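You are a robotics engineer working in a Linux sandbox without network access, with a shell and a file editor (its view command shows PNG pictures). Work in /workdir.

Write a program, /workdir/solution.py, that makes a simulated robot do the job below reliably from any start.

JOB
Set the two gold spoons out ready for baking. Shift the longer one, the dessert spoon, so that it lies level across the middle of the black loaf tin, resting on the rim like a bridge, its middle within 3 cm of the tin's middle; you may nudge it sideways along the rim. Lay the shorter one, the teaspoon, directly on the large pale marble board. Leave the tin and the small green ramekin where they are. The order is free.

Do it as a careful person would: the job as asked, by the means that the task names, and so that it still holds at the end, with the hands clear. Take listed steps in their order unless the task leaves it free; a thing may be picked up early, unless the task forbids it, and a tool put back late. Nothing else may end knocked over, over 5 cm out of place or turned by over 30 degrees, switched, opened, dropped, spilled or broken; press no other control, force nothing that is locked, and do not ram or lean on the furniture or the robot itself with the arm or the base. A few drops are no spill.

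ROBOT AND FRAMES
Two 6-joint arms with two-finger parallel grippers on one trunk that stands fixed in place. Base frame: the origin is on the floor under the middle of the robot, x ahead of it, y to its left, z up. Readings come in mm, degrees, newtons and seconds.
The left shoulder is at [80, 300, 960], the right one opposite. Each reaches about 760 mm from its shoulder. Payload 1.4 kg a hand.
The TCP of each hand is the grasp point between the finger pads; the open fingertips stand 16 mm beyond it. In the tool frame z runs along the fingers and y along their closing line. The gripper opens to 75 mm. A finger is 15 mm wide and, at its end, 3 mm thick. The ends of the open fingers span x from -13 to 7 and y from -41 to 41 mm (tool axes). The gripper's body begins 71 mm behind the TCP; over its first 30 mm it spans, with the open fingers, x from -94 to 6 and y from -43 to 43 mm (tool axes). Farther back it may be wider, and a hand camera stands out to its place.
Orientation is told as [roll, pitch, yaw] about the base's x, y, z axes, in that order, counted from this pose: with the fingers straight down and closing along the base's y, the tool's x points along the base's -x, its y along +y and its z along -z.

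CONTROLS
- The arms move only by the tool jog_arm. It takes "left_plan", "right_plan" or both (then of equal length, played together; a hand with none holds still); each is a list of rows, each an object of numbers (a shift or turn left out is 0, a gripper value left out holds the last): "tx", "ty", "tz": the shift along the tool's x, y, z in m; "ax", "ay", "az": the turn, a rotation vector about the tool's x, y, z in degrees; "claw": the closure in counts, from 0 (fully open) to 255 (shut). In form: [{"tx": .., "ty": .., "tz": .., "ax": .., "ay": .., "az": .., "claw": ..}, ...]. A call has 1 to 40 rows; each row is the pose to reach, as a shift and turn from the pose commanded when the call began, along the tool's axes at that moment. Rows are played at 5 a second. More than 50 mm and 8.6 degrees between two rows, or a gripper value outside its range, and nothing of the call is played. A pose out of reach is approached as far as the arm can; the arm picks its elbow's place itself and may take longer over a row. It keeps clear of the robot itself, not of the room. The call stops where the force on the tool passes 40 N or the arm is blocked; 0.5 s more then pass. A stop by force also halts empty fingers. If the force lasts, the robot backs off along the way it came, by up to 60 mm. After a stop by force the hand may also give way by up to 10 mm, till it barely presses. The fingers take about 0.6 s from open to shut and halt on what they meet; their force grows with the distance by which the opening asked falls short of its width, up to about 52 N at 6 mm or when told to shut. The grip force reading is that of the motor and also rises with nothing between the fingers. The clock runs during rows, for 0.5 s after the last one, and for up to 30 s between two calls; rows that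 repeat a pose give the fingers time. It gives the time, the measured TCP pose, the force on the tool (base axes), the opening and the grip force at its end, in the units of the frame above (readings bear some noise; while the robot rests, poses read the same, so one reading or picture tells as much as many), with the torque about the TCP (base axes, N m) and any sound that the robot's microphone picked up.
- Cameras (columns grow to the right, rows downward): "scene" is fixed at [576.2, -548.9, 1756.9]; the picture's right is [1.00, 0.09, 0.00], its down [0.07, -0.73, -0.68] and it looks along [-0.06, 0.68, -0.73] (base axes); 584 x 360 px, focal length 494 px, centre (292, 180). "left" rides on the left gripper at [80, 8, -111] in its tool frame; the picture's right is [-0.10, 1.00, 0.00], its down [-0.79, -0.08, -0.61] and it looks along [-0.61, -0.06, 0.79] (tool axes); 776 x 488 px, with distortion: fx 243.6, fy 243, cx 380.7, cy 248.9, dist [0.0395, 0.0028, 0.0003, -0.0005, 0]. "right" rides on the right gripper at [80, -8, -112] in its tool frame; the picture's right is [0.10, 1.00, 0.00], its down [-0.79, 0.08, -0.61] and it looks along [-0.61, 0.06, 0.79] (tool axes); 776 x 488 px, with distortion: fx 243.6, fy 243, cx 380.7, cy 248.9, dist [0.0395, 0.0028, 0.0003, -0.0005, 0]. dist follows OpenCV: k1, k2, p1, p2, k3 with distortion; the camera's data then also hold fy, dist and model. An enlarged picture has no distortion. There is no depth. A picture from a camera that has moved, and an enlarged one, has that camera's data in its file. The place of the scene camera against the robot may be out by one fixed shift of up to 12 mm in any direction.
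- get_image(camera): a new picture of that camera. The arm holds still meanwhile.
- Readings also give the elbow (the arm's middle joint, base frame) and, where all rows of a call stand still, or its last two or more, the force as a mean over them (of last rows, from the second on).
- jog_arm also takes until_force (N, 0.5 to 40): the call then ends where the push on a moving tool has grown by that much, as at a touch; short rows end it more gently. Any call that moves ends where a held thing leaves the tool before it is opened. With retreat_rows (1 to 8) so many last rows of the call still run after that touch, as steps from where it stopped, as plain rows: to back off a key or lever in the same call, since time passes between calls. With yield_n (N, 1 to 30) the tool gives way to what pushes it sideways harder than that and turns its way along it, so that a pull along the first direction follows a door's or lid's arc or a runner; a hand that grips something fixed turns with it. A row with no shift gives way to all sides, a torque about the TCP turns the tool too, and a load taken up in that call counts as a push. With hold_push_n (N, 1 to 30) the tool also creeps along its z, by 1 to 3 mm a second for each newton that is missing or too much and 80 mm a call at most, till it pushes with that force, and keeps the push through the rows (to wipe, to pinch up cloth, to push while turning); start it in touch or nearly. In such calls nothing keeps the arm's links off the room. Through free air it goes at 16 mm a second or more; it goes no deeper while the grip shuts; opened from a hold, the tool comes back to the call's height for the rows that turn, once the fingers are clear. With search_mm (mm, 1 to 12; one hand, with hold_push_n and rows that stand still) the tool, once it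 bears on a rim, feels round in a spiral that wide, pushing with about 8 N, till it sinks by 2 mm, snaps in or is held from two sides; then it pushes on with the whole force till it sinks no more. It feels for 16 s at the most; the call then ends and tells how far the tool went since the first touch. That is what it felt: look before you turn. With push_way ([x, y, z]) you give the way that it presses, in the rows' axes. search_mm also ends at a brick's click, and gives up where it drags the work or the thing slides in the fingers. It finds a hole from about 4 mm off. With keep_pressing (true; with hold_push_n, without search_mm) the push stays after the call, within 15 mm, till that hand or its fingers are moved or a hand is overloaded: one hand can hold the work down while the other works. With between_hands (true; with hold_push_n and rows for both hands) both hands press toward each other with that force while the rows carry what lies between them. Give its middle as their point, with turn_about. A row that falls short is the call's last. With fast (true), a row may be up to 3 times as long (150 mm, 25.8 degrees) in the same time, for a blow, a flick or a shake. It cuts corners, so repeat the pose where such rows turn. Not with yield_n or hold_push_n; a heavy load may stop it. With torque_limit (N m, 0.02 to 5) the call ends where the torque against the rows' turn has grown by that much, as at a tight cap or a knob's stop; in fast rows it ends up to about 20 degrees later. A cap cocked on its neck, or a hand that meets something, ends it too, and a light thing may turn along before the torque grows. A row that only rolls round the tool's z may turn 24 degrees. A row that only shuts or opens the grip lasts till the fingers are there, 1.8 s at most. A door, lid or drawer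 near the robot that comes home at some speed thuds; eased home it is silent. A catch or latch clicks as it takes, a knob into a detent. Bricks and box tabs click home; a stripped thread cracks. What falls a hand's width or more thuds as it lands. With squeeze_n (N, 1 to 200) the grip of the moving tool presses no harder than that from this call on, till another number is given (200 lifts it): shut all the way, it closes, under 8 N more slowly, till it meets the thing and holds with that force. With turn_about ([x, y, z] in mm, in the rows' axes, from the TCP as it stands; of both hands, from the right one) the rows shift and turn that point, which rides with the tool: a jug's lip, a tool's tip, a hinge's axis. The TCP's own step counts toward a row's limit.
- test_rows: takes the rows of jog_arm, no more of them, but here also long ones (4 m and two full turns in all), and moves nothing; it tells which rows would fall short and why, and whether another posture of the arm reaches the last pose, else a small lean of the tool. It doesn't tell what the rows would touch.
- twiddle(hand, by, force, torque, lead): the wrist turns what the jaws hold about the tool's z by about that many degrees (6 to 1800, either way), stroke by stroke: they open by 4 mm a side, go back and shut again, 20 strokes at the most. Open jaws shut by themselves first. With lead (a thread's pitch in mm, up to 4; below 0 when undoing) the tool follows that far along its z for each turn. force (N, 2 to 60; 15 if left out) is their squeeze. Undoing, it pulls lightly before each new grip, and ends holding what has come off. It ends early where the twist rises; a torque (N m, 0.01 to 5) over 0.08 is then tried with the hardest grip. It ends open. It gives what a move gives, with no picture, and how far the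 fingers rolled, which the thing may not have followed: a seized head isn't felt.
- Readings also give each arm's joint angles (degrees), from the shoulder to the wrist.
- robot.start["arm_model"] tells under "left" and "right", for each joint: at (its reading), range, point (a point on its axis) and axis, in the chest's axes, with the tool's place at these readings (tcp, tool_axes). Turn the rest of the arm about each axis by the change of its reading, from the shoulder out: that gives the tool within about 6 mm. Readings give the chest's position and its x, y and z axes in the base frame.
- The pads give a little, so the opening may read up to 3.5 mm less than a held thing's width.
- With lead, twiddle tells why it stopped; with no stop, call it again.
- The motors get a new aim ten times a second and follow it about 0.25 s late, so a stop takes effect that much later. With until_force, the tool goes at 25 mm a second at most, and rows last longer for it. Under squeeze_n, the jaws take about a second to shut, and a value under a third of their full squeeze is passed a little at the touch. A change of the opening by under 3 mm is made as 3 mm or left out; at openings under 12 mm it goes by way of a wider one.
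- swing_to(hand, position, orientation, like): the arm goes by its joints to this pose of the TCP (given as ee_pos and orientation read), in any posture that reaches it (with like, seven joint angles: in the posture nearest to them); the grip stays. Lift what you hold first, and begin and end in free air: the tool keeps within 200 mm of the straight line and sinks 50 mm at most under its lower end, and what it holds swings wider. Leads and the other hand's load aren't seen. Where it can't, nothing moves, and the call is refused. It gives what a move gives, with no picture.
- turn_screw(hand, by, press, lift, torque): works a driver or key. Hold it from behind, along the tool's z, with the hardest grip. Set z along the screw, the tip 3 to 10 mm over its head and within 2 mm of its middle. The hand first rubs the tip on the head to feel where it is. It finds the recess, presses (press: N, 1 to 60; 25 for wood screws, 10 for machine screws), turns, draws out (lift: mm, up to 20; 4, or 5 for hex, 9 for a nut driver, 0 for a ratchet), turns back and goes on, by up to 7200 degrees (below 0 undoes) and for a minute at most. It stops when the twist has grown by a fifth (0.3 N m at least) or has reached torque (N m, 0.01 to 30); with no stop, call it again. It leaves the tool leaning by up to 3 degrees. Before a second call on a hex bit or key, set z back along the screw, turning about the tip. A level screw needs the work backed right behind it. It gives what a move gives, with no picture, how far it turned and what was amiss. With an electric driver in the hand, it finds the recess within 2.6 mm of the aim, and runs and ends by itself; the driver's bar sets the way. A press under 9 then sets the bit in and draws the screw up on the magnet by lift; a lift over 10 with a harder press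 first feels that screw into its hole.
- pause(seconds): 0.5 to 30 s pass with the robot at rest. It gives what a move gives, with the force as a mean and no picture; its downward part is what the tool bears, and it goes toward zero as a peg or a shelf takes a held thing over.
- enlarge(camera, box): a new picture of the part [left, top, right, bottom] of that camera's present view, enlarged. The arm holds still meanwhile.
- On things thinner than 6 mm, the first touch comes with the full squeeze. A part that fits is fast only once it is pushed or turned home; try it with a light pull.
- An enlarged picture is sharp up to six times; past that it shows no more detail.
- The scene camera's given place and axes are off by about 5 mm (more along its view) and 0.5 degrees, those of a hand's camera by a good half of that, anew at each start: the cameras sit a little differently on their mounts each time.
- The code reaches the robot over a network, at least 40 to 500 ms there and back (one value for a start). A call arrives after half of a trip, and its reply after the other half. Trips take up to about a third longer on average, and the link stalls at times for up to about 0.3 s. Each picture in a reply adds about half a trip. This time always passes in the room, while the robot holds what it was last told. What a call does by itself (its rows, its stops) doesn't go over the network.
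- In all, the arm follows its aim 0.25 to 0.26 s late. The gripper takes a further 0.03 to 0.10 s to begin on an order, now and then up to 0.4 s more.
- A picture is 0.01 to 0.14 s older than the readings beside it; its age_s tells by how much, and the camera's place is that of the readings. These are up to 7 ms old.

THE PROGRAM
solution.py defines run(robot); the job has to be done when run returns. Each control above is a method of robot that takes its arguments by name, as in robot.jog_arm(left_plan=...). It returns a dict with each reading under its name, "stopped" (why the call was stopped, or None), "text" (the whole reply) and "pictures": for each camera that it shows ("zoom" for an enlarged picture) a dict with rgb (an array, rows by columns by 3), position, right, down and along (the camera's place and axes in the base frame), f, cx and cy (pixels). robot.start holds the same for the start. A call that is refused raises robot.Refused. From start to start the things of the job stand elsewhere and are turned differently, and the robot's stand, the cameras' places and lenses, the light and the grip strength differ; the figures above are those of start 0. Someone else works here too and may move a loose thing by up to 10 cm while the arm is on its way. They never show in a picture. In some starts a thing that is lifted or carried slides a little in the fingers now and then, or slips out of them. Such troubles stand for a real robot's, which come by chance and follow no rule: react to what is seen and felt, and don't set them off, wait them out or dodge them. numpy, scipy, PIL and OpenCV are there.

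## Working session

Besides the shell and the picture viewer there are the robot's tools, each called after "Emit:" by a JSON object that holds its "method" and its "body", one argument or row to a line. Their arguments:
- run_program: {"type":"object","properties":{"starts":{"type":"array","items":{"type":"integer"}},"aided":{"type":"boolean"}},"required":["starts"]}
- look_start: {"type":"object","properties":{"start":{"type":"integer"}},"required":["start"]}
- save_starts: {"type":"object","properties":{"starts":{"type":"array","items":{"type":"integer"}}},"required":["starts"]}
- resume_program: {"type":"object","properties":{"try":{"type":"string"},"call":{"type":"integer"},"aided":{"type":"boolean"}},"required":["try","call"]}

Start 0 reads:
t: 0.0
left_ee_pos: [398.0, 298.1, 884.9]
left_orientation: [-0.1, -0.2, -0.6]
left_force: [-0.1, -0.3, -0.1]
left_torque: [0.02, -0.04, 0.02]
left_grip_width: 75.0
left_grip_force: 0.1
left_joint angles: [0.3, 26.7, 0.0, 93.3, 59.8, 89.9, -0.3]
left_elbow: [199.1, 299.0, 1196.1]
right_ee_pos: [306.6, -299.8, 883.9]
right_orientation: [0.4, -0.2, 0.0]
right_force: [0.2, -0.1, 0.5]
right_torque: [-0.02, -0.02, -0.01]
right_grip_width: 75.0
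right_grip_force: 0.1
right_joint angles: [-0.2, 8.0, 0.0, 118.3, 53.4, 89.6, -0.2]
right_elbow: [117.1, -299.9, 1221.0]
chest position: [0.1, 0.1, 959.9]
chest axes: [[1.0, 0.0, 0.0], [0.0, 1.0, 0.0], [0.0, 0.0, 1.0]]
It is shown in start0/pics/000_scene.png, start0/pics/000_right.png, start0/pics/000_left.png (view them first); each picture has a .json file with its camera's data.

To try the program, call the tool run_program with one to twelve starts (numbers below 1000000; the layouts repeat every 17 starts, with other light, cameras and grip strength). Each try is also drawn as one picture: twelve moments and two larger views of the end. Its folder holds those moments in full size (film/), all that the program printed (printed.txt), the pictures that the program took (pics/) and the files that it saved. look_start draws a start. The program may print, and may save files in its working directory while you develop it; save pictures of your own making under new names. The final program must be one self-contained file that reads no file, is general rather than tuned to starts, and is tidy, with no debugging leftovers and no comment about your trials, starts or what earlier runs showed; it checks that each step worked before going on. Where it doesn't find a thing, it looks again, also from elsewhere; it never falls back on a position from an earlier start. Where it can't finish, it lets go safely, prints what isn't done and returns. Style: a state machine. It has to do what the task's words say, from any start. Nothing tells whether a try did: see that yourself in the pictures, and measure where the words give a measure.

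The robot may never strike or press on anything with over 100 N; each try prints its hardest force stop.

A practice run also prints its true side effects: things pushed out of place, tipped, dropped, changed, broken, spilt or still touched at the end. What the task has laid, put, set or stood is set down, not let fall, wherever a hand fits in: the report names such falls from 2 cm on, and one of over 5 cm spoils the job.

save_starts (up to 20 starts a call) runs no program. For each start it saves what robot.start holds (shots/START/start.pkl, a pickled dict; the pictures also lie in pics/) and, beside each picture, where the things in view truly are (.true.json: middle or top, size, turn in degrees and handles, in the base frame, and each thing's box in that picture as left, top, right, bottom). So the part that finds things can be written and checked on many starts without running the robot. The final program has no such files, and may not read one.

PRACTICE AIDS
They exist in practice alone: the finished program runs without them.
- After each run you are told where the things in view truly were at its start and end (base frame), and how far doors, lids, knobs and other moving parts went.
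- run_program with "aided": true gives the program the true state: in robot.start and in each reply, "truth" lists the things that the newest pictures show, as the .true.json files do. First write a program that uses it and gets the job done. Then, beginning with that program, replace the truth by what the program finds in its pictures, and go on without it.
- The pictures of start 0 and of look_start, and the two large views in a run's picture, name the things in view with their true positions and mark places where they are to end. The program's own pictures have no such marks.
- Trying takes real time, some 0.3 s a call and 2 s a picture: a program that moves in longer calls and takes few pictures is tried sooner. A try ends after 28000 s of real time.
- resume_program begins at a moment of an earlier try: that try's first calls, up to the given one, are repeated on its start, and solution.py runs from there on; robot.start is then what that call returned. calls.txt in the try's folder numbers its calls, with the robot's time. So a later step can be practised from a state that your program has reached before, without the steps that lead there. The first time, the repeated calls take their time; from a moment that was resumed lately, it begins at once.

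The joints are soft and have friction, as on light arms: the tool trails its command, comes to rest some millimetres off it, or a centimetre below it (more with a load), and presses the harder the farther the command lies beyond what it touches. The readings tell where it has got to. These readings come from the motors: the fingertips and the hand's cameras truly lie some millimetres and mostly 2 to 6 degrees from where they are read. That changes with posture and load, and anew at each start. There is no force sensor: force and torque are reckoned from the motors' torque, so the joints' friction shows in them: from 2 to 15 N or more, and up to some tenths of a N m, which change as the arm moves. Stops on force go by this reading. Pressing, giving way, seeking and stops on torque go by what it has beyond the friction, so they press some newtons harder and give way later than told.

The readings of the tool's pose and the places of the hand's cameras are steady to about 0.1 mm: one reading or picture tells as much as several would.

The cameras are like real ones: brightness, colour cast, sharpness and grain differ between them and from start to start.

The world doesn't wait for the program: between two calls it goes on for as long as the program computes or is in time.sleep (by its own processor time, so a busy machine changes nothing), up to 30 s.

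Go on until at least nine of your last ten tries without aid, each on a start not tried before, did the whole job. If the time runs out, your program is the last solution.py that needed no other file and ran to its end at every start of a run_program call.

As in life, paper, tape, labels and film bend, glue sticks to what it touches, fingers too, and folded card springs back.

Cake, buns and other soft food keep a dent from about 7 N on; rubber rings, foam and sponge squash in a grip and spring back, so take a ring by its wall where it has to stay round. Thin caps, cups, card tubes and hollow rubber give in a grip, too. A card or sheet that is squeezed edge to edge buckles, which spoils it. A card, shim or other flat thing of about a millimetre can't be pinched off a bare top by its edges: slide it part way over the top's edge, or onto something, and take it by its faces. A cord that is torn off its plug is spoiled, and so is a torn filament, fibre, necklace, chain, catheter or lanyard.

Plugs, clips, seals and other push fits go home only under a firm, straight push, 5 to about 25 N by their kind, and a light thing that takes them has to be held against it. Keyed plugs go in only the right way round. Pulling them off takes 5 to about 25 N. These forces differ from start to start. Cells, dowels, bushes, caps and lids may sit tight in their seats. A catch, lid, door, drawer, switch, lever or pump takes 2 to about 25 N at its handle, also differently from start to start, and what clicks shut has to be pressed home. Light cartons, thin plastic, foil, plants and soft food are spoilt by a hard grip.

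```bash
cd /workdir; ls -laR . | head -50; for f in start0/pics/*.json; do echo $f; cat $f; echo; done; nproc; free -g; python3 -V; pip list 2>/dev/null
```

```text
.:
total 16
drwxr-xr-x  4 agent agent 4096 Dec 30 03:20 .
drwxr-xr-x 22 root  root  4096 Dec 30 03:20 ..
drwxr-xr-x  2 agent agent 4096 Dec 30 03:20 pics
drwxr-xr-x  3 agent agent 4096 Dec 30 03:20 start0

./pics:
total 8
drwxr-xr-x 2 agent agent 4096 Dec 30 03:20 .
drwxr-xr-x 4 agent agent 4096 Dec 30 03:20 ..

./start0:
total 12
drwxr-xr-x 3 agent agent 4096 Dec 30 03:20 .
drwxr-xr-x 4 agent agent 4096 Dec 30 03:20 ..
drwxr-xr-x 2 agent agent 4096 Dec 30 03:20 pics

./start0/pics:
total 1244
drwxr-xr-x 2 agent agent   4096 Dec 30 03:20 .
drwxr-xr-x 3 agent agent   4096 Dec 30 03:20 ..
-rw-r--r-- 1 agent agent    274 Jan  1  1970 000_left.json
-rw-r--r-- 1 agent agent 403673 Jan  1  1970 000_left.png
-rw-r--r-- 1 agent agent    274 Jan  1  1970 000_right.json
-rw-r--r-- 1 agent agent 539018 Jan  1  1970 000_right.png
-rw-r--r-- 1 agent agent    194 Jan  1  1970 000_scene.json
-rw-r--r-- 1 agent agent 305615 Jan  1  1970 000_scene.png
start0/pics/000_left.json
{"position": [317.7, 306.7, 995.7], "right": [0.108, 0.9942, -0.0017], "down": [0.7838, -0.0842, 0.6154], "along": [0.6116, -0.0678, -0.7883], "f": 243.6, "cx": 380.7, "cy": 248.9, "fy": 243.0, "dist": [0.0395, 0.0028, 0.0003, -0.0005, 0], "model": "radial", "age_s": 0.026}
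start0/pics/000_right.json
{"position": [226.5, -308.4, 995.2], "right": [-0.0976, 0.9952, 0.0062], "down": [0.7846, 0.0731, 0.6158], "along": [0.6124, 0.0649, -0.7879], "f": 243.6, "cx": 380.7, "cy": 248.9, "fy": 243.0, "dist": [0.0395, 0.0028, 0.0003, -0.0005, 0], "model": "radial", "age_s": 0.035}
start0/pics/000_scene.json
{"position": [576.2, -548.9, 1756.9], "right": [0.9959, 0.0908, 0.0], "down": [0.0663, -0.7269, -0.6835], "along": [-0.062, 0.6807, -0.7299], "f": 494.5, "cx": 292.0, "cy": 180.0, "age_s": 0.05}
2
               total        used        free      shared  buff/cache   available
Mem:               3           0           3           0           0           3
Swap:              0           0           0
Python 3.13.15
```

View /workdir/start0/pics/000_scene.png

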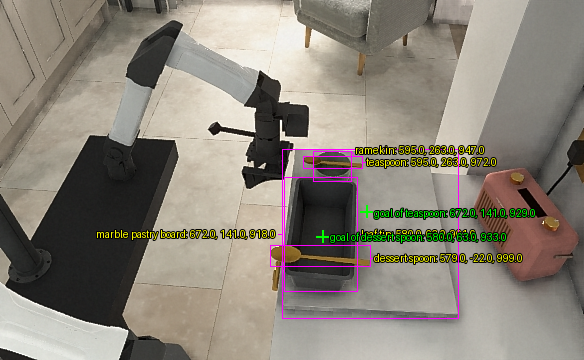

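View /workdir/start0/pics/000_right.png

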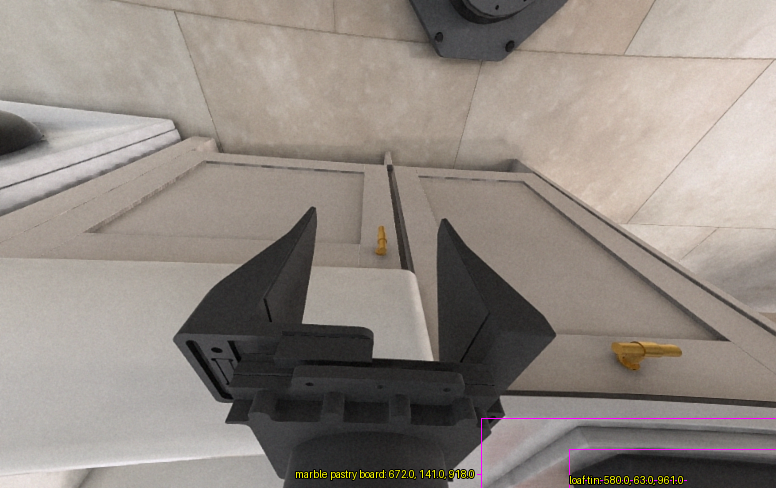

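View /workdir/start0/pics/000_left.png

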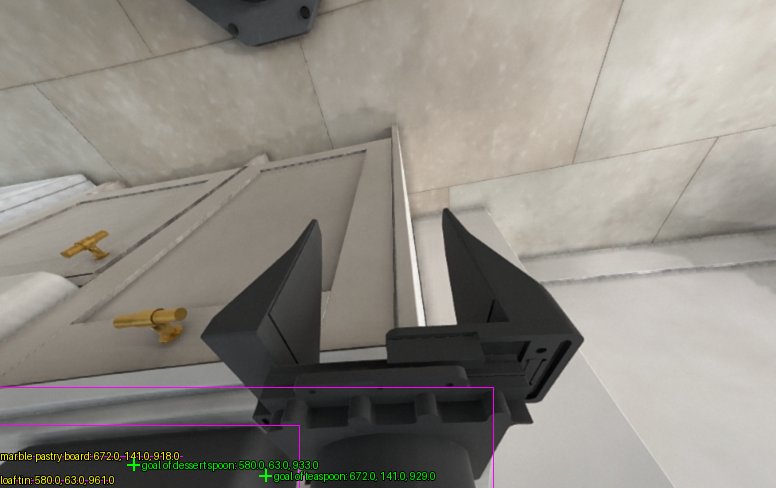

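Emit:
{"method": "save_starts", "body": {
  "starts": [0,1,2,3,4,5,6,7,8,9,10,11,12,13,14,15,16]
}}

```text
shots/0: start.pkl, pics/000_scene.true.json, pics/000_right.true.json, pics/000_left.true.json
shots/1: start.pkl, pics/000_scene.true.json, pics/000_right.true.json, pics/000_left.true.json
shots/2: start.pkl, pics/000_scene.true.json, pics/000_right.true.json, pics/000_left.true.json
shots/3: start.pkl, pics/000_scene.true.json, pics/000_right.true.json, pics/000_left.true.json
shots/4: start.pkl, pics/000_scene.true.json, pics/000_right.true.json, pics/000_left.true.json
shots/5: start.pkl, pics/000_scene.true.json, pics/000_right.true.json, pics/000_left.true.json
shots/6: start.pkl, pics/000_scene.true.json, pics/000_right.true.json, pics/000_left.true.json
shots/7: start.pkl, pics/000_scene.true.json, pics/000_right.true.json, pics/000_left.true.json
shots/8: start.pkl, pics/000_scene.true.json, pics/000_right.true.json, pics/000_left.true.json
shots/9: start.pkl, pics/000_scene.true.json, pics/000_right.true.json, pics/000_left.true.json
shots/10: start.pkl, pics/000_scene.true.json, pics/000_right.true.json, pics/000_left.true.json
shots/11: start.pkl, pics/000_scene.true.json, pics/000_right.true.json, pics/000_left.true.json
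shots/12: start.pkl, pics/000_scene.true.json, pics/000_right.true.json, pics/000_left.true.json
shots/13: start.pkl, pics/000_scene.true.json, pics/000_right.true.json, pics/000_left.true.json
shots/14: start.pkl, pics/000_scene.true.json, pics/000_right.true.json, pics/000_left.true.json
shots/15: start.pkl, pics/000_scene.true.json, pics/000_right.true.json, pics/000_left.true.json
shots/16: start.pkl, pics/000_scene.true.json, pics/000_right.true.json, pics/000_left.true.json
```

```bash
cd /workdir; ls -R shots/0 pics; cat shots/0/pics/000_scene.true.json; echo; python3 -c "
import pickle
d=pickle.load(open('shots/0/start.pkl','rb'))
for k,v in d.items():
    if k=='pictures':
        for c,p in v.items():
            print(c,{a:(b.shape if a=='rgb' else b) for a,b in p.items()})
    else: print(k,':',v)
import cv2,scipy,numpy; print(cv2.__version__,scipy.__version__,numpy.__version__)
"; python3 -c "import matplotlib" ; python3 -c "import torch"; python3 -c "import sklearn"; which gcc g++ cc
```

```text
pics:

shots/0:
pics
start.pkl

shots/0/pics:
000_left.json
000_left.png
000_left.true.json
000_right.json
000_right.png
000_right.true.json
000_scene.json
000_scene.png
000_scene.true.json
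{"time_s": 0.0, "things": [{"name": "dessert spoon", "centre": [579.0, -22.0, 999.0], "size": [37.0, 184.0, 7.0], "yaw": 89.0, "tilt": 0, "foot_top_z": [996.0, 1003.0], "box": [270, 245, 370, 266]}, {"name": "loaf tin", "centre": [580.0, 63.0, 961.0], "size": [250.0, 130.0, 70.0], "yaw": 89.0, "tilt": 0, "foot_top_z": [926.0, 996.0], "box": [284, 177, 357, 291]}, {"name": "teaspoon", "centre": [595.0, 263.0, 972.0], "size": [27.0, 134.0, 7.0], "yaw": 89.0, "tilt": 0, "foot_top_z": [968.0, 975.0], "box": [303, 156, 362, 168]}, {"name": "marble pastry board", "centre": [672.0, 141.0, 918.0], "size": [330.0, 440.0, 16.0], "yaw": 2.0, "tilt": 0, "foot_top_z": [910.0, 926.0], "box": [282, 149, 458, 318]}, {"name": "ramekin", "centre": [595.0, 263.0, 947.0], "size": [88.0, 84.0, 42.0], "yaw": -1.0, "tilt": 0, "foot_top_z": [926.0, 968.0], "box": [313, 151, 351, 181]}]}
stopped : None
text : t: 0.0
left_ee_pos: [398.0, 298.1, 884.9]
left_orientation: [-0.1, -0.2, -0.6]
left_force: [-0.1, -0.3, -0.1]
left_torque: [0.02, -0.04, 0.02]
left_grip_width: 75.0
left_grip_force: 0.1
left_joint angles: [0.3, 26.7, 0.0, 93.3, 59.8, 89.9, -0.3]
left_elbow: [199.1, 299.0, 1196.1]
right_ee_pos: [306.6, -299.8, 883.9]
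right_orientation: [0.4, -0.2, 0.0]
right_force: [0.2, -0.1, 0.5]
right_torque: [-0.02, -0.02, -0.01]
right_grip_width: 75.0
right_grip_force: 0.1
right_joint angles: [-0.2, 8.0, 0.0, 118.3, 53.4, 89.6, -0.2]
right_elbow: [117.1, -299.9, 1221.0]
chest position: [0.1, 0.1, 959.9]
chest axes: [[1.0, 0.0, 0.0], [0.0, 1.0, 0.0], [0.0, 0.0, 1.0]]
t : 0.0
left_ee_pos : [398.0, 298.1, 884.9]
left_orientation : [-0.1, -0.2, -0.6]
left_force : [-0.1, -0.3, -0.1]
left_torque : [0.02, -0.04, 0.02]
left_grip_width : 75.0
left_grip_force : 0.1
left_joint angles : [0.3, 26.7, 0.0, 93.3, 59.8, 89.9, -0.3]
left_elbow : [199.1, 299.0, 1196.1]
right_ee_pos : [306.6, -299.8, 883.9]
right_orientation : [0.4, -0.2, 0.0]
right_force : [0.2, -0.1, 0.5]
right_torque : [-0.02, -0.02, -0.01]
right_grip_width : 75.0
right_grip_force : 0.1
right_joint angles : [-0.2, 8.0, 0.0, 118.3, 53.4, 89.6, -0.2]
right_elbow : [117.1, -299.9, 1221.0]
chest position : [0.1, 0.1, 959.9]
chest axes : [[1.0, 0.0, 0.0], [0.0, 1.0, 0.0], [0.0, 0.0, 1.0]]
scene {'position': array([ 576.2, -548.9, 1756.9]), 'right': array([0.9959, 0.0908, 0.    ]), 'down': array([ 0.0663, -0.7269, -0.6835]), 'along': array([-0.062 ,  0.6807, -0.7299]), 'f': 494.5, 'cx': 292.0, 'cy': 180.0, 'age_s': 0.05, 'rgb': (360, 584, 3)}
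right {'position': array([ 226.5, -308.4,  995.2]), 'right': array([-0.0976,  0.9952,  0.0062]), 'down': array([0.7846, 0.0731, 0.6158]), 'along': array([ 0.6124,  0.0649, -0.7879]), 'f': 243.6, 'cx': 380.7, 'cy': 248.9, 'fy': 243.0, 'dist': array([ 0.0395,  0.0028,  0.0003, -0.0005,  0.    ]), 'model': 'radial', 'age_s': 0.035, 'rgb': (488, 776, 3)}
left {'position': array([317.7, 306.7, 995.7]), 'right': array([ 0.108 ,  0.9942, -0.0017]), 'down': array([ 0.7838, -0.0842,  0.6154]), 'along': array([ 0.6116, -0.0678, -0.7883]), 'f': 243.6, 'cx': 380.7, 'cy': 248.9, 'fy': 243.0, 'dist': array([ 0.0395,  0.0028,  0.0003, -0.0005,  0.    ]), 'model': 'radial', 'age_s': 0.026, 'rgb': (488, 776, 3)}
arm_model : {'left': {'at': [0.32, 26.73, 0.0, 93.28, 59.75, 89.91, -0.27], 'range': [[-148.0, 173.0], [-88.0, 118.0], [0.0, 0.0], [2.0, 175.0], [-88.0, 88.0], [2.0, 178.0], [-118.0, 118.0]], 'point': [[60.0, 300.0, -40.9], [80.0, 299.9, 0.0], [80.0, 299.9, 0.0], [198.7, 299.2, 235.8], [440.9, 297.9, 165.2], [480.7, 297.7, 91.4], [441.4, 297.8, 55.9]], 'axis': [[0.0, 0.0, -1.0], [0.0055, 1.0, 0.0], [0.0, 0.0, 0.0], [0.0055, 1.0, 0.0], [0.0055, 1.0, 0.0], [1.0, -0.0055, 0.0041], [-0.0041, 0.0016, 1.0]], 'slides': [False, False, False, False, False, False, False], 'tcp': [397.9, 298.1, -75.3], 'tool_axes': [[-0.9999, 0.0103, -0.0041], [0.0103, 0.9999, -0.0016], [0.0041, -0.0016, -1.0]]}, 'right': {'at': [-0.16, 8.01, 0.0, 118.35, 53.41, 89.59, -0.2], 'range': [[-148.0, 173.0], [-88.0, 118.0], [0.0, 0.0], [2.0, 175.0], [-88.0, 88.0], [2.0, 178.0], [-118.0, 118.0]], 'point': [[60.0, -300.0, -40.9], [80.0, -300.0, 0.0], [80.0, -300.0, 0.0], [116.8, -300.1, 261.4], [349.6, -300.8, 164.5], [389.4, -300.9, 90.7], [350.1, -300.6, 55.2]], 'axis': [[0.0, 0.0, 1.0], [0.0028, 1.0, 0.0], [0.0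, 0.0, 0.0], [0.0028, 1.0, 0.0], [0.0028, 1.0, 0.0], [-1.0, 0.0028, -0.0041], [0.0041, 0.0072, -1.0]], 'slides': [False, False, False, False, False, False, False], 'tcp': [306.6, -299.7, -76.0], 'tool_axes': [[-1.0, -0.0007, -0.0041], [-0.0007, 1.0, 0.0072], [0.0041, 0.0072, -1.0]]}}
4.12.0 1.16.1 2.3.5Traceback (most recent call last):
  File "<string>", line 1, in <module>
    import matplotlib
ModuleNotFoundError: No module named 'matplotlib'
Traceback (most recent call last):
  File "<string>", line 1, in <module>
    import torch
ModuleNotFoundError: No module named 'torch'
Traceback (most recent call last):
  File "<string>", line 1, in <module>
    import sklearn
ModuleNotFoundError: No module named 'sklearn'
which: no gcc in (/usr/local/sbin:/usr/local/bin:/usr/sbin:/usr/bin:/sbin:/bin)
which: no g++ in (/usr/local/sbin:/usr/local/bin:/usr/sbin:/usr/bin:/sbin:/bin)
which: no cc in (/usr/local/sbin:/usr/local/bin:/usr/sbin:/usr/bin:/sbin:/bin)
```

```bash
cd /workdir; python3 -c "
import pickle,json,numpy as np,cv2
ims=[]
for s in range(17):
    d=pickle.load(open(f'shots/{s}/start.pkl','rb'))
    p=d['pictures']['scene']
    im=p['rgb'][...,::-1].copy()
    cv2.putText(im,str(s),(5,25),0,0.9,(0,0,255),2)
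    ims.append(im)
    print(s,im.shape,p['position'],p['along'],p['f'],d['left_ee_pos'],d['right_ee_pos'],d['chest position'])
    t=json.load(open(f'shots/{s}/pics/000_scene.true.json'))
    for o in (t if isinstance(t,list) else t.get('things',t)): print('    ',o)
ims.append(ims[0]*0)
for k in range(2):
    cv2.imwrite(f'/tmp/m{k}.png',np.vstack([np.hstack(ims[k*9+r*3:k*9+r*3+3]) for r in range(3)]))
"
```

```text
0 (360, 584, 3) [ 576.2 -548.9 1756.9] [-0.062   0.6807 -0.7299] 494.5 [398.0, 298.1, 884.9] [306.6, -299.8, 883.9] [0.1, 0.1, 959.9]
     {'name': 'dessert spoon', 'centre': [579.0, -22.0, 999.0], 'size': [37.0, 184.0, 7.0], 'yaw': 89.0, 'tilt': 0, 'foot_top_z': [996.0, 1003.0], 'box': [270, 245, 370, 266]}
     {'name': 'loaf tin', 'centre': [580.0, 63.0, 961.0], 'size': [250.0, 130.0, 70.0], 'yaw': 89.0, 'tilt': 0, 'foot_top_z': [926.0, 996.0], 'box': [284, 177, 357, 291]}
     {'name': 'teaspoon', 'centre': [595.0, 263.0, 972.0], 'size': [27.0, 134.0, 7.0], 'yaw': 89.0, 'tilt': 0, 'foot_top_z': [968.0, 975.0], 'box': [303, 156, 362, 168]}
     {'name': 'marble pastry board', 'centre': [672.0, 141.0, 918.0], 'size': [330.0, 440.0, 16.0], 'yaw': 2.0, 'tilt': 0, 'foot_top_z': [910.0, 926.0], 'box': [282, 149, 458, 318]}
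     {'name': 'ramekin', 'centre': [595.0, 263.0, 947.0], 'size': [88.0, 84.0, 42.0], 'yaw': -1.0, 'tilt': 0, 'foot_top_z': [926.0, 968.0], 'box': [313, 151, 351, 181]}
1 (360, 584, 3) [ 240.8 -458.5 1692.8] [ 0.2214  0.4911 -0.8425] 445.9 [393.9, 300.8, 888.4] [396.7, -301.1, 884.3] [0.1, 0.1, 960.0]
     {'name': 'dessert spoon', 'centre': [604.0, -178.0, 999.0], 'size': [37.0, 184.0, 7.0], 'yaw': 121.0, 'tilt': 0, 'foot_top_z': [996.0, 1003.0], 'box': [380, 162, 434, 237]}
     {'name': 'loaf tin', 'centre': [560.0, -106.0, 961.0], 'size': [250.0, 130.0, 70.0], 'yaw': 121.0, 'tilt': 0, 'foot_top_z': [926.0, 996.0], 'box': [295, 127, 441, 240]}
     {'name': 'teaspoon', 'centre': [466.0, 71.0, 972.0], 'size': [27.0, 134.0, 7.0], 'yaw': 121.0, 'tilt': 0, 'foot_top_z': [968.0, 975.0], 'box': [260, 111, 303, 154]}
     {'name': 'marble pastry board', 'centre': [596.0, 9.0, 918.0], 'size': [330.0, 440.0, 16.0], 'yaw': 34.0, 'tilt': 0, 'foot_top_z': [910.0, 926.0], 'box': [222, 64, 476, 251]}
     {'name': 'ramekin', 'centre': [466.0, 71.0, 947.0], 'size': [88.0, 84.0, 42.0], 'yaw': 31.0, 'tilt': 0, 'foot_top_z': [926.0, 968.0], 'box': [261, 117, 304, 161]}
     {'name': 'radio volume knob', 'centre': [700.0, 314.0, 1042.0], 'handles': [[700.0, 314.0, 1045.0]], 'moves': 'turns', 'axis': [0.0, 0.0, -1.0], 'pivot': [700.0, 314.0, 1035.0], 'now': 0.0, 'shut_open': [0.0, 210.0], 'box': [327, 0, 338, 11]}
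     {'name': 'radio', 'centre': [756.0, 291.0, 972.0], 'size': [217.0, 106.0, 125.0], 'yaw': -27.0, 'tilt': 0, 'foot_top_z': [910.0, 1035.0], 'box': [311, 0, 402, 62]}
     {'name': 'radio cord', 'centre': [767.0, 370.0, 964.0], 'corners': [[744.0, 397.0, 947.0], [829.0, 303.0, 930.0], [829.0, 303.0, 930.0], [746.0, 400.0, 975.0]], 'top_z': 1080.0}
     {'name': 'dishwasher door', 'centre': [505.0, -82.0, 524.0], 'handles': [[462.0, -125.0, 840.0]], 'moves': 'turns', 'axis': [0.71, -0.71, 0.0], 'pivot': [506.0, -81.0, 200.0], 'now': 0.0, 'shut_open': [0.0, 88.0], 'box': [216, 189, 445, 345]}
     {'name': 'radio tuning knob', 'centre': [807.0, 259.0, 1042.0], 'handles': [[807.0, 259.0, 1045.0]], 'moves': 'turns', 'axis': [0.0, 0.0, -1.0], 'pivot': [807.0, 259.0, 1035.0], 'now': 0.0, 'shut_open': [0.0, 240.0], 'box': [379, 0, 391, 12]}
2 (360, 584, 3) [ 548.3 -507.6 1771.5] [-0.0837  0.5912 -0.8022] 494.5 [397.8, 297.3, 886.0] [307.4, -302.3, 884.5] [0.2, 0.0, 959.9]
     {'name': 'dessert spoon', 'centre': [518.0, -97.0, 999.0], 'size': [37.0, 184.0, 7.0], 'yaw': 82.0, 'tilt': 0, 'foot_top_z': [996.0, 1003.0], 'box': [257, 237, 361, 273]}
     {'name': 'loaf tin', 'centre': [530.0, -13.0, 961.0], 'size': [250.0, 130.0, 70.0], 'yaw': 82.0, 'tilt': 0, 'foot_top_z': [926.0, 996.0], 'box': [269, 162, 366, 291]}
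     {'name': 'teaspoon', 'centre': [568.0, 184.0, 972.0], 'size': [27.0, 134.0, 7.0], 'yaw': 82.0, 'tilt': 0, 'foot_top_z': [968.0, 975.0], 'box': [316, 137, 379, 157]}
     {'name': 'marble pastry board', 'centre': [630.0, 54.0, 918.0], 'size': [330.0, 440.0, 16.0], 'yaw': -5.0, 'tilt': 0, 'foot_top_z': [910.0, 926.0], 'box': [265, 124, 457, 339]}
     {'name': 'ramekin', 'centre': [568.0, 184.0, 947.0], 'size': [88.0, 84.0, 42.0], 'yaw': -8.0, 'tilt': 0, 'foot_top_z': [926.0, 968.0], 'box': [326, 133, 367, 172]}
3 (360, 584, 3) [ 194.  -656.  1879.3] [ 0.3216  0.4292 -0.844 ] 494.5 [236.1, 463.1, 1034.8] [293.1, -378.4, 884.7] [0.0, -0.2, 960.0]
     {'name': 'dessert spoon', 'centre': [578.0, -72.0, 999.0], 'size': [37.0, 184.0, 7.0], 'yaw': -60.0, 'tilt': 0, 'foot_top_z': [996.0, 1003.0], 'box': [256, 94, 295, 157]}
     {'name': 'loaf tin', 'centre': [621.0, -145.0, 961.0], 'size': [250.0, 130.0, 70.0], 'yaw': -60.0, 'tilt': 0, 'foot_top_z': [926.0, 996.0], 'box': [249, 102, 371, 184]}
     {'name': 'teaspoon', 'centre': [713.0, -323.0, 972.0], 'size': [27.0, 134.0, 7.0], 'yaw': -60.0, 'tilt': 0, 'foot_top_z': [968.0, 975.0], 'box': [383, 150, 407, 201]}
     {'name': 'marble pastry board', 'centre': [583.0, -260.0, 918.0], 'size': [330.0, 440.0, 16.0], 'yaw': -147.0, 'tilt': 0, 'foot_top_z': [910.0, 926.0], 'box': [207, 142, 440, 299]}
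     {'name': 'dishwasher door', 'centre': [505.0, -365.0, 524.0], 'handles': [[462.0, -408.0, 840.0]], 'moves': 'turns', 'axis': [0.71, -0.71, 0.0], 'pivot': [506.0, -364.0, 200.0], 'now': 0.0, 'shut_open': [0.0, 88.0], 'box': [224, 279, 443, 360]}
     {'name': 'ramekin', 'centre': [713.0, -323.0, 947.0], 'size': [88.0, 84.0, 42.0], 'yaw': -150.0, 'tilt': 0, 'foot_top_z': [926.0, 968.0], 'box': [373, 159, 414, 201]}
4 (360, 584, 3) [ 868.4 -422.5 1622.2] [-0.4653  0.4867 -0.7393] 405.2 [307.3, 300.3, 884.8] [397.2, -301.6, 884.2] [-0.1, -0.0, 960.3]
     {'name': 'dessert spoon', 'centre': [600.0, -152.0, 999.0], 'size': [37.0, 184.0, 7.0], 'yaw': 125.0, 'tilt': 0, 'foot_top_z': [996.0, 1003.0], 'box': [236, 237, 339, 263]}
     {'name': 'loaf tin', 'centre': [551.0, -82.0, 961.0], 'size': [250.0, 130.0, 70.0], 'yaw': 125.0, 'tilt': 0, 'foot_top_z': [926.0, 996.0], 'box': [249, 166, 334, 285]}
     {'name': 'teaspoon', 'centre': [445.0, 88.0, 972.0], 'size': [27.0, 134.0, 7.0], 'yaw': 125.0, 'tilt': 0, 'foot_top_z': [968.0, 975.0], 'box': [283, 145, 342, 159]}
     {'name': 'marble pastry board', 'centre': [579.0, 35.0, 918.0], 'size': [330.0, 440.0, 16.0], 'yaw': 38.0, 'tilt': 0, 'foot_top_z': [910.0, 926.0], 'box': [248, 138, 431, 320]}
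     {'name': 'ramekin', 'centre': [445.0, 88.0, 947.0], 'size': [88.0, 84.0, 42.0], 'yaw': 35.0, 'tilt': 0, 'foot_top_z': [926.0, 968.0], 'box': [293, 141, 332, 172]}
     {'name': 'radio volume knob', 'centre': [700.0, 314.0, 1042.0], 'handles': [[700.0, 314.0, 1045.0]], 'moves': 'turns', 'axis': [0.0, 0.0, -1.0], 'pivot': [700.0, 314.0, 1035.0], 'now': 0.0, 'shut_open': [0.0, 210.0], 'box': [466, 129, 480, 140]}
     {'name': 'dishwasher door', 'centre': [505.0, -82.0, 524.0], 'handles': [[462.0, -125.0, 840.0]], 'moves': 'turns', 'axis': [0.71, -0.71, 0.0], 'pivot': [506.0, -81.0, 200.0], 'now': 0.0, 'shut_open': [0.0, 88.0]}
5 (360, 584, 3) [ 170.8 -567.9 1600. ] [ 0.2922  0.6489 -0.7025] 354.2 [398.1, 298.6, 885.3] [305.9, -298.5, 883.9] [0.0, 0.1, 959.8]
     {'name': 'dessert spoon', 'centre': [556.0, -26.0, 999.0], 'size': [37.0, 184.0, 7.0], 'yaw': 89.0, 'tilt': 0, 'foot_top_z': [996.0, 1003.0], 'box': [311, 155, 378, 178]}
     {'name': 'loaf tin', 'centre': [557.0, 59.0, 961.0], 'size': [250.0, 130.0, 70.0], 'yaw': 89.0, 'tilt': 0, 'foot_top_z': [926.0, 996.0], 'box': [291, 118, 373, 196]}
     {'name': 'teaspoon', 'centre': [572.0, 259.0, 972.0], 'size': [27.0, 134.0, 7.0], 'yaw': 89.0, 'tilt': 0, 'foot_top_z': [968.0, 975.0], 'box': [282, 108, 322, 120]}
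     {'name': 'marble pastry board', 'centre': [649.0, 137.0, 918.0], 'size': [330.0, 440.0, 16.0], 'yaw': 2.0, 'tilt': 0, 'foot_top_z': [910.0, 926.0], 'box': [275, 95, 435, 214]}
     {'name': 'ramekin', 'centre': [572.0, 259.0, 947.0], 'size': [88.0, 84.0, 42.0], 'yaw': -1.0, 'tilt': 0, 'foot_top_z': [926.0, 968.0], 'box': [288, 107, 317, 129]}
6 (360, 584, 3) [ 531.1 -482.6 1707. ] [-0.1171  0.5298 -0.84  ] 461.0 [306.7, 301.7, 885.1] [397.4, -301.5, 884.5] [0.1, -0.0, 960.1]
     {'name': 'dessert spoon', 'centre': [608.0, -136.0, 999.0], 'size': [37.0, 184.0, 7.0], 'yaw': 127.0, 'tilt': 0, 'foot_top_z': [996.0, 1003.0], 'box': [334, 232, 432, 281]}
     {'name': 'loaf tin', 'centre': [557.0, -68.0, 961.0], 'size': [250.0, 130.0, 70.0], 'yaw': 127.0, 'tilt': 0, 'foot_top_z': [926.0, 996.0], 'box': [299, 154, 425, 291]}
     {'name': 'teaspoon', 'centre': [446.0, 98.0, 972.0], 'size': [27.0, 134.0, 7.0], 'yaw': 127.0, 'tilt': 0, 'foot_top_z': [968.0, 975.0], 'box': [284, 128, 345, 153]}
     {'name': 'marble pastry board', 'centre': [581.0, 49.0, 918.0], 'size': [330.0, 440.0, 16.0], 'yaw': 40.0, 'tilt': 0, 'foot_top_z': [910.0, 926.0], 'box': [256, 88, 511, 319]}
     {'name': 'ramekin', 'centre': [445.0, 98.0, 947.0], 'size': [88.0, 84.0, 42.0], 'yaw': 37.0, 'tilt': 0, 'foot_top_z': [926.0, 968.0], 'box': [293, 125, 336, 169]}
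     {'name': 'radio volume knob', 'centre': [700.0, 314.0, 1042.0], 'handles': [[700.0, 314.0, 1045.0]], 'moves': 'turns', 'axis': [0.0, 0.0, -1.0], 'pivot': [700.0, 314.0, 1035.0], 'now': 0.0, 'shut_open': [0.0, 210.0], 'box': [448, 55, 462, 67]}
     {'name': 'dishwasher door', 'centre': [505.0, -82.0, 524.0], 'handles': [[462.0, -125.0, 840.0]], 'moves': 'turns', 'axis': [0.71, -0.71, 0.0], 'pivot': [506.0, -81.0, 200.0], 'now': 0.0, 'shut_open': [0.0, 88.0], 'box': [252, 181, 379, 360]}
7 (360, 584, 3) [ 873.9 -727.4 1535.8] [-0.3199  0.7851 -0.5304] 494.5 [397.8, 303.6, 885.7] [306.4, -299.9, 884.6] [-0.1, -0.1, 960.1]
     {'name': 'dessert spoon', 'centre': [618.0, -190.0, 999.0], 'size': [37.0, 184.0, 7.0], 'yaw': 104.0, 'tilt': 0, 'foot_top_z': [996.0, 1003.0], 'box': [221, 258, 336, 282]}
     {'name': 'loaf tin', 'centre': [597.0, -107.0, 961.0], 'size': [250.0, 130.0, 70.0], 'yaw': 104.0, 'tilt': 0, 'foot_top_z': [926.0, 996.0], 'box': [235, 199, 330, 316]}
     {'name': 'teaspoon', 'centre': [559.0, 89.0, 972.0], 'size': [27.0, 134.0, 7.0], 'yaw': 104.0, 'tilt': 0, 'foot_top_z': [968.0, 975.0], 'box': [276, 185, 339, 197]}
     {'name': 'marble pastry board', 'centre': [665.0, -8.0, 918.0], 'size': [330.0, 440.0, 16.0], 'yaw': 17.0, 'tilt': 0, 'foot_top_z': [910.0, 926.0], 'box': [233, 184, 443, 353]}
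     {'name': 'ramekin', 'centre': [559.0, 89.0, 947.0], 'size': [88.0, 84.0, 42.0], 'yaw': 14.0, 'tilt': 0, 'foot_top_z': [926.0, 968.0], 'box': [287, 182, 328, 205]}
8 (360, 584, 3) [ 179.4  579.5 1593.5] [ 0.3628 -0.6366 -0.6805] 383.1 [396.4, 303.0, 885.4] [306.1, -299.7, 884.1] [-0.1, 0.0, 960.2]
     {'name': 'dessert spoon', 'centre': [528.0, -200.0, 999.0], 'size': [37.0, 184.0, 7.0], 'yaw': 82.0, 'tilt': 0, 'foot_top_z': [996.0, 1003.0], 'box': [297, 114, 356, 139]}
     {'name': 'loaf tin', 'centre': [539.0, -116.0, 961.0], 'size': [250.0, 130.0, 70.0], 'yaw': 82.0, 'tilt': 0, 'foot_top_z': [926.0, 996.0], 'box': [258, 115, 351, 192]}
     {'name': 'teaspoon', 'centre': [576.0, 81.0, 972.0], 'size': [27.0, 134.0, 7.0], 'yaw': 82.0, 'tilt': 0, 'foot_top_z': [968.0, 975.0], 'box': [230, 179, 276, 205]}
     {'name': 'marble pastry board', 'centre': [639.0, -49.0, 918.0], 'size': [330.0, 440.0, 16.0], 'yaw': -5.0, 'tilt': 0, 'foot_top_z': [910.0, 926.0], 'box': [156, 111, 354, 233]}
     {'name': 'ramekin', 'centre': [576.0, 81.0, 947.0], 'size': [88.0, 84.0, 42.0], 'yaw': -8.0, 'tilt': 0, 'foot_top_z': [926.0, 968.0], 'box': [234, 180, 272, 218]}
9 (360, 584, 3) [ 287.7  624.7 1684.7] [ 0.3409 -0.5828 -0.7377] 414.5 [397.0, 297.1, 885.9] [306.5, -300.3, 884.6] [-0.0, -0.2, 959.9]
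     {'name': 'dessert spoon', 'centre': [621.0, -116.0, 999.0], 'size': [37.0, 184.0, 7.0], 'yaw': 105.0, 'tilt': 0, 'foot_top_z': [996.0, 1003.0], 'box': [290, 123, 362, 139]}
     {'name': 'loaf tin', 'centre': [598.0, -34.0, 961.0], 'size': [250.0, 130.0, 70.0], 'yaw': 105.0, 'tilt': 0, 'foot_top_z': [926.0, 996.0], 'box': [281, 119, 352, 208]}
     {'name': 'teaspoon', 'centre': [554.0, 161.0, 972.0], 'size': [27.0, 134.0, 7.0], 'yaw': 106.0, 'tilt': 0, 'foot_top_z': [968.0, 975.0], 'box': [264, 215, 325, 230]}
     {'name': 'marble pastry board', 'centre': [663.0, 67.0, 918.0], 'size': [330.0, 440.0, 16.0], 'yaw': 18.0, 'tilt': 0, 'foot_top_z': [910.0, 926.0], 'box': [178, 125, 351, 272]}
     {'name': 'ramekin', 'centre': [554.0, 161.0, 947.0], 'size': [88.0, 84.0, 42.0], 'yaw': 16.0, 'tilt': 0, 'foot_top_z': [926.0, 968.0], 'box': [274, 208, 314, 245]}
10 (360, 584, 3) [ 265.2 -517.9 1720.8] [ 0.1924  0.575  -0.7952] 353.3 [396.4, 299.7, 884.2] [307.3, -299.6, 884.6] [-0.0, -0.0, 959.9]
     {'name': 'dessert spoon', 'centre': [528.0, -10.0, 999.0], 'size': [37.0, 184.0, 7.0], 'yaw': 76.0, 'tilt': 0, 'foot_top_z': [996.0, 1003.0], 'box': [291, 168, 363, 180]}
     {'name': 'loaf tin', 'centre': [548.0, 73.0, 961.0], 'size': [250.0, 130.0, 70.0], 'yaw': 76.0, 'tilt': 0, 'foot_top_z': [926.0, 996.0], 'box': [296, 118, 354, 197]}
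     {'name': 'teaspoon', 'centre': [605.0, 265.0, 972.0], 'size': [27.0, 134.0, 7.0], 'yaw': 77.0, 'tilt': 0, 'foot_top_z': [968.0, 975.0], 'box': [295, 104, 338, 110]}
     {'name': 'marble pastry board', 'centre': [654.0, 130.0, 918.0], 'size': [330.0, 440.0, 16.0], 'yaw': -10.0, 'tilt': 0, 'foot_top_z': [910.0, 926.0], 'box': [284, 93, 424, 214]}
     {'name': 'ramekin', 'centre': [604.0, 265.0, 947.0], 'size': [88.0, 84.0, 42.0], 'yaw': -14.0, 'tilt': 0, 'foot_top_z': [926.0, 968.0], 'box': [303, 99, 331, 119]}
     {'name': 'dishwasher door', 'centre': [549.0, 85.0, 524.0], 'handles': [[488.0, 85.0, 840.0]], 'moves': 'turns', 'axis': [0.0, -1.0, 0.0], 'pivot': [550.0, 85.0, 200.0], 'now': 0.0, 'shut_open': [0.0, 88.0], 'box': [285, 133, 335, 324]}
11 (360, 584, 3) [ 697.1  775.  1594.2] [-0.1281 -0.7342 -0.6668] 415.9 [397.3, 297.1, 885.4] [305.5, -301.6, 884.3] [0.1, -0.1, 959.9]
     {'name': 'dessert spoon', 'centre': [607.0, -39.0, 999.0], 'size': [37.0, 184.0, 7.0], 'yaw': 94.0, 'tilt': 0, 'foot_top_z': [996.0, 1003.0], 'box': [224, 127, 299, 145]}
     {'name': 'loaf tin', 'centre': [600.0, 45.0, 961.0], 'size': [250.0, 130.0, 70.0], 'yaw': 94.0, 'tilt': 0, 'foot_top_z': [926.0, 996.0], 'box': [234, 126, 311, 216]}
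     {'name': 'teaspoon', 'centre': [595.0, 246.0, 972.0], 'size': [27.0, 134.0, 7.0], 'yaw': 94.0, 'tilt': 0, 'foot_top_z': [968.0, 975.0], 'box': [254, 221, 321, 242]}
     {'name': 'marble pastry board', 'centre': [684.0, 132.0, 918.0], 'size': [330.0, 440.0, 16.0], 'yaw': 7.0, 'tilt': 0, 'foot_top_z': [910.0, 926.0], 'box': [155, 151, 347, 325]}
     {'name': 'ramekin', 'centre': [595.0, 246.0, 947.0], 'size': [88.0, 84.0, 42.0], 'yaw': 4.0, 'tilt': 0, 'foot_top_z': [926.0, 968.0], 'box': [265, 217, 310, 263]}
12 (360, 584, 3) [ 239.3 -453.8 1734.7] [ 0.2202  0.5332 -0.8169] 360.9 [293.7, 379.0, 885.4] [394.3, -301.1, 884.7] [0.1, -0.0, 959.8]
     {'name': 'dessert spoon', 'centre': [694.0, 57.0, 999.0], 'size': [37.0, 184.0, 7.0], 'yaw': 135.0, 'tilt': 0, 'foot_top_z': [996.0, 1003.0], 'box': [364, 121, 388, 169]}
     {'name': 'loaf tin', 'centre': [634.0, 117.0, 961.0], 'size': [250.0, 130.0, 70.0], 'yaw': 135.0, 'tilt': 0, 'foot_top_z': [926.0, 996.0], 'box': [298, 110, 396, 175]}
     {'name': 'teaspoon', 'centre': [500.0, 266.0, 972.0], 'size': [27.0, 134.0, 7.0], 'yaw': 135.0, 'tilt': 0, 'foot_top_z': [968.0, 975.0], 'box': [270, 104, 292, 134]}
     {'name': 'marble pastry board', 'centre': [641.0, 237.0, 918.0], 'size': [330.0, 440.0, 16.0], 'yaw': 48.0, 'tilt': 0, 'foot_top_z': [910.0, 926.0], 'box': [241, 76, 409, 188]}
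     {'name': 'ramekin', 'centre': [500.0, 266.0, 947.0], 'size': [88.0, 84.0, 42.0], 'yaw': 45.0, 'tilt': 0, 'foot_top_z': [926.0, 968.0], 'box': [267, 110, 297, 140]}
     {'name': 'dishwasher start button', 'centre': [720.0, 1.0, 871.0], 'handles': [[720.0, 1.0, 873.0]], 'moves': 'slides', 'axis': [0.0, 0.0, -1.0], 'now': -0.0, 'shut_open': [0.0, 2.0]}
13 (360, 584, 3) [ 646.9  857.4 1972. ] [-0.0763 -0.6191 -0.7816] 494.5 [397.1, 297.6, 885.0] [305.2, -300.6, 884.1] [0.1, -0.0, 959.9]
     {'name': 'dessert spoon', 'centre': [528.0, -49.0, 999.0], 'size': [37.0, 184.0, 7.0], 'yaw': 80.0, 'tilt': 0, 'foot_top_z': [996.0, 1003.0], 'box': [266, 134, 335, 144]}
     {'name': 'loaf tin', 'centre': [542.0, 35.0, 961.0], 'size': [250.0, 130.0, 70.0], 'yaw': 80.0, 'tilt': 0, 'foot_top_z': [926.0, 996.0], 'box': [271, 129, 325, 214]}
     {'name': 'teaspoon', 'centre': [586.0, 231.0, 972.0], 'size': [27.0, 134.0, 7.0], 'yaw': 80.0, 'tilt': 0, 'foot_top_z': [968.0, 975.0], 'box': [263, 230, 317, 240]}
     {'name': 'marble pastry board', 'centre': [644.0, 99.0, 918.0], 'size': [330.0, 440.0, 16.0], 'yaw': -7.0, 'tilt': 0, 'foot_top_z': [910.0, 926.0], 'box': [190, 142, 331, 284]}
     {'name': 'ramekin', 'centre': [585.0, 231.0, 947.0], 'size': [88.0, 84.0, 42.0], 'yaw': -10.0, 'tilt': 0, 'foot_top_z': [926.0, 968.0], 'box': [273, 220, 310, 259]}
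14 (360, 584, 3) [ 787.5 -595.1 1719.8] [-0.2501  0.657  -0.7112] 494.5 [395.8, 300.5, 887.0] [305.8, -299.5, 884.6] [0.1, -0.1, 960.1]
     {'name': 'dessert spoon', 'centre': [593.0, -131.0, 999.0], 'size': [37.0, 184.0, 7.0], 'yaw': 97.0, 'tilt': 0, 'foot_top_z': [996.0, 1003.0], 'box': [223, 250, 327, 282]}
     {'name': 'loaf tin', 'centre': [581.0, -47.0, 961.0], 'size': [250.0, 130.0, 70.0], 'yaw': 97.0, 'tilt': 0, 'foot_top_z': [926.0, 996.0], 'box': [235, 182, 330, 305]}
     {'name': 'teaspoon', 'centre': [565.0, 153.0, 972.0], 'size': [27.0, 134.0, 7.0], 'yaw': 98.0, 'tilt': 0, 'foot_top_z': [968.0, 975.0], 'box': [282, 161, 343, 178]}
     {'name': 'marble pastry board', 'centre': [660.0, 44.0, 918.0], 'size': [330.0, 440.0, 16.0], 'yaw': 10.0, 'tilt': 0, 'foot_top_z': [910.0, 926.0], 'box': [232, 153, 419, 349]}
     {'name': 'ramekin', 'centre': [565.0, 153.0, 947.0], 'size': [88.0, 84.0, 42.0], 'yaw': 8.0, 'tilt': 0, 'foot_top_z': [926.0, 968.0], 'box': [292, 158, 332, 191]}
15 (360, 584, 3) [1140.1 -145.1 1561.5] [-0.7587  0.1842 -0.6248] 494.5 [398.5, 297.5, 884.9] [396.0, -303.0, 884.5] [0.0, 0.0, 959.8]
     {'name': 'dessert spoon', 'centre': [639.0, -176.0, 999.0], 'size': [37.0, 184.0, 7.0], 'yaw': 125.0, 'tilt': 0, 'foot_top_z': [996.0, 1003.0], 'box': [145, 235, 233, 303]}
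     {'name': 'loaf tin', 'centre': [589.0, -107.0, 961.0], 'size': [250.0, 130.0, 70.0], 'yaw': 125.0, 'tilt': 0, 'foot_top_z': [926.0, 996.0], 'box': [144, 187, 305, 321]}
     {'name': 'teaspoon', 'centre': [481.0, 62.0, 972.0], 'size': [27.0, 134.0, 7.0], 'yaw': 126.0, 'tilt': 0, 'foot_top_z': [968.0, 975.0], 'box': [283, 174, 342, 210]}
     {'name': 'marble pastry board', 'centre': [616.0, 11.0, 918.0], 'size': [330.0, 440.0, 16.0], 'yaw': 39.0, 'tilt': 0, 'foot_top_z': [910.0, 926.0], 'box': [137, 169, 448, 360]}
     {'name': 'ramekin', 'centre': [481.0, 62.0, 947.0], 'size': [88.0, 84.0, 42.0], 'yaw': 35.0, 'tilt': 0, 'foot_top_z': [926.0, 968.0], 'box': [288, 178, 335, 224]}
     {'name': 'radio volume knob', 'centre': [770.0, 314.0, 1042.0], 'handles': [[770.0, 314.0, 1045.0]], 'moves': 'turns', 'axis': [0.0, 0.0, -1.0], 'pivot': [770.0, 314.0, 1035.0], 'now': 0.0, 'shut_open': [0.0, 210.0], 'box': [527, 245, 548, 263]}
     {'name': 'radio', 'centre': [827.0, 291.0, 972.0], 'size': [217.0, 106.0, 125.0], 'yaw': -27.0, 'tilt': 0, 'foot_top_z': [910.0, 1035.0], 'box': [482, 238, 584, 360]}
16 (360, 584, 3) [ 901.8 -693.8 1502.8] [-0.4366  0.6662 -0.6045] 392.9 [295.3, 246.9, 888.7] [307.9, -300.3, 884.5] [0.0, -0.0, 960.2]
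     {'name': 'dessert spoon', 'centre': [495.0, 12.0, 999.0], 'size': [37.0, 184.0, 7.0], 'yaw': -43.0, 'tilt': 0, 'foot_top_z': [996.0, 1003.0], 'box': [274, 133, 348, 149]}
     {'name': 'loaf tin', 'centre': [558.0, -45.0, 961.0], 'size': [250.0, 130.0, 70.0], 'yaw': -43.0, 'tilt': 0, 'foot_top_z': [926.0, 996.0], 'box': [283, 132, 368, 219]}
     {'name': 'teaspoon', 'centre': [698.0, -188.0, 972.0], 'size': [27.0, 134.0, 7.0], 'yaw': -43.0, 'tilt': 0, 'foot_top_z': [968.0, 975.0], 'box': [313, 221, 381, 241]}
     {'name': 'marble pastry board', 'centre': [556.0, -165.0, 918.0], 'size': [330.0, 440.0, 16.0], 'yaw': -130.0, 'tilt': 0, 'foot_top_z': [910.0, 926.0], 'box': [210, 157, 411, 326]}
     {'name': 'ramekin', 'centre': [698.0, -188.0, 947.0], 'size': [88.0, 84.0, 42.0], 'yaw': -132.0, 'tilt': 0, 'foot_top_z': [926.0, 968.0], 'box': [324, 218, 371, 264]}
     {'name': 'dishwasher door', 'centre': [505.0, -294.0, 524.0], 'handles': [[462.0, -337.0, 840.0]], 'moves': 'turns', 'axis': [0.71, -0.71, 0.0], 'pivot': [506.0, -293.0, 200.0], 'now': 0.0, 'shut_open': [0.0, 88.0], 'box': [205, 260, 213, 289]}
```

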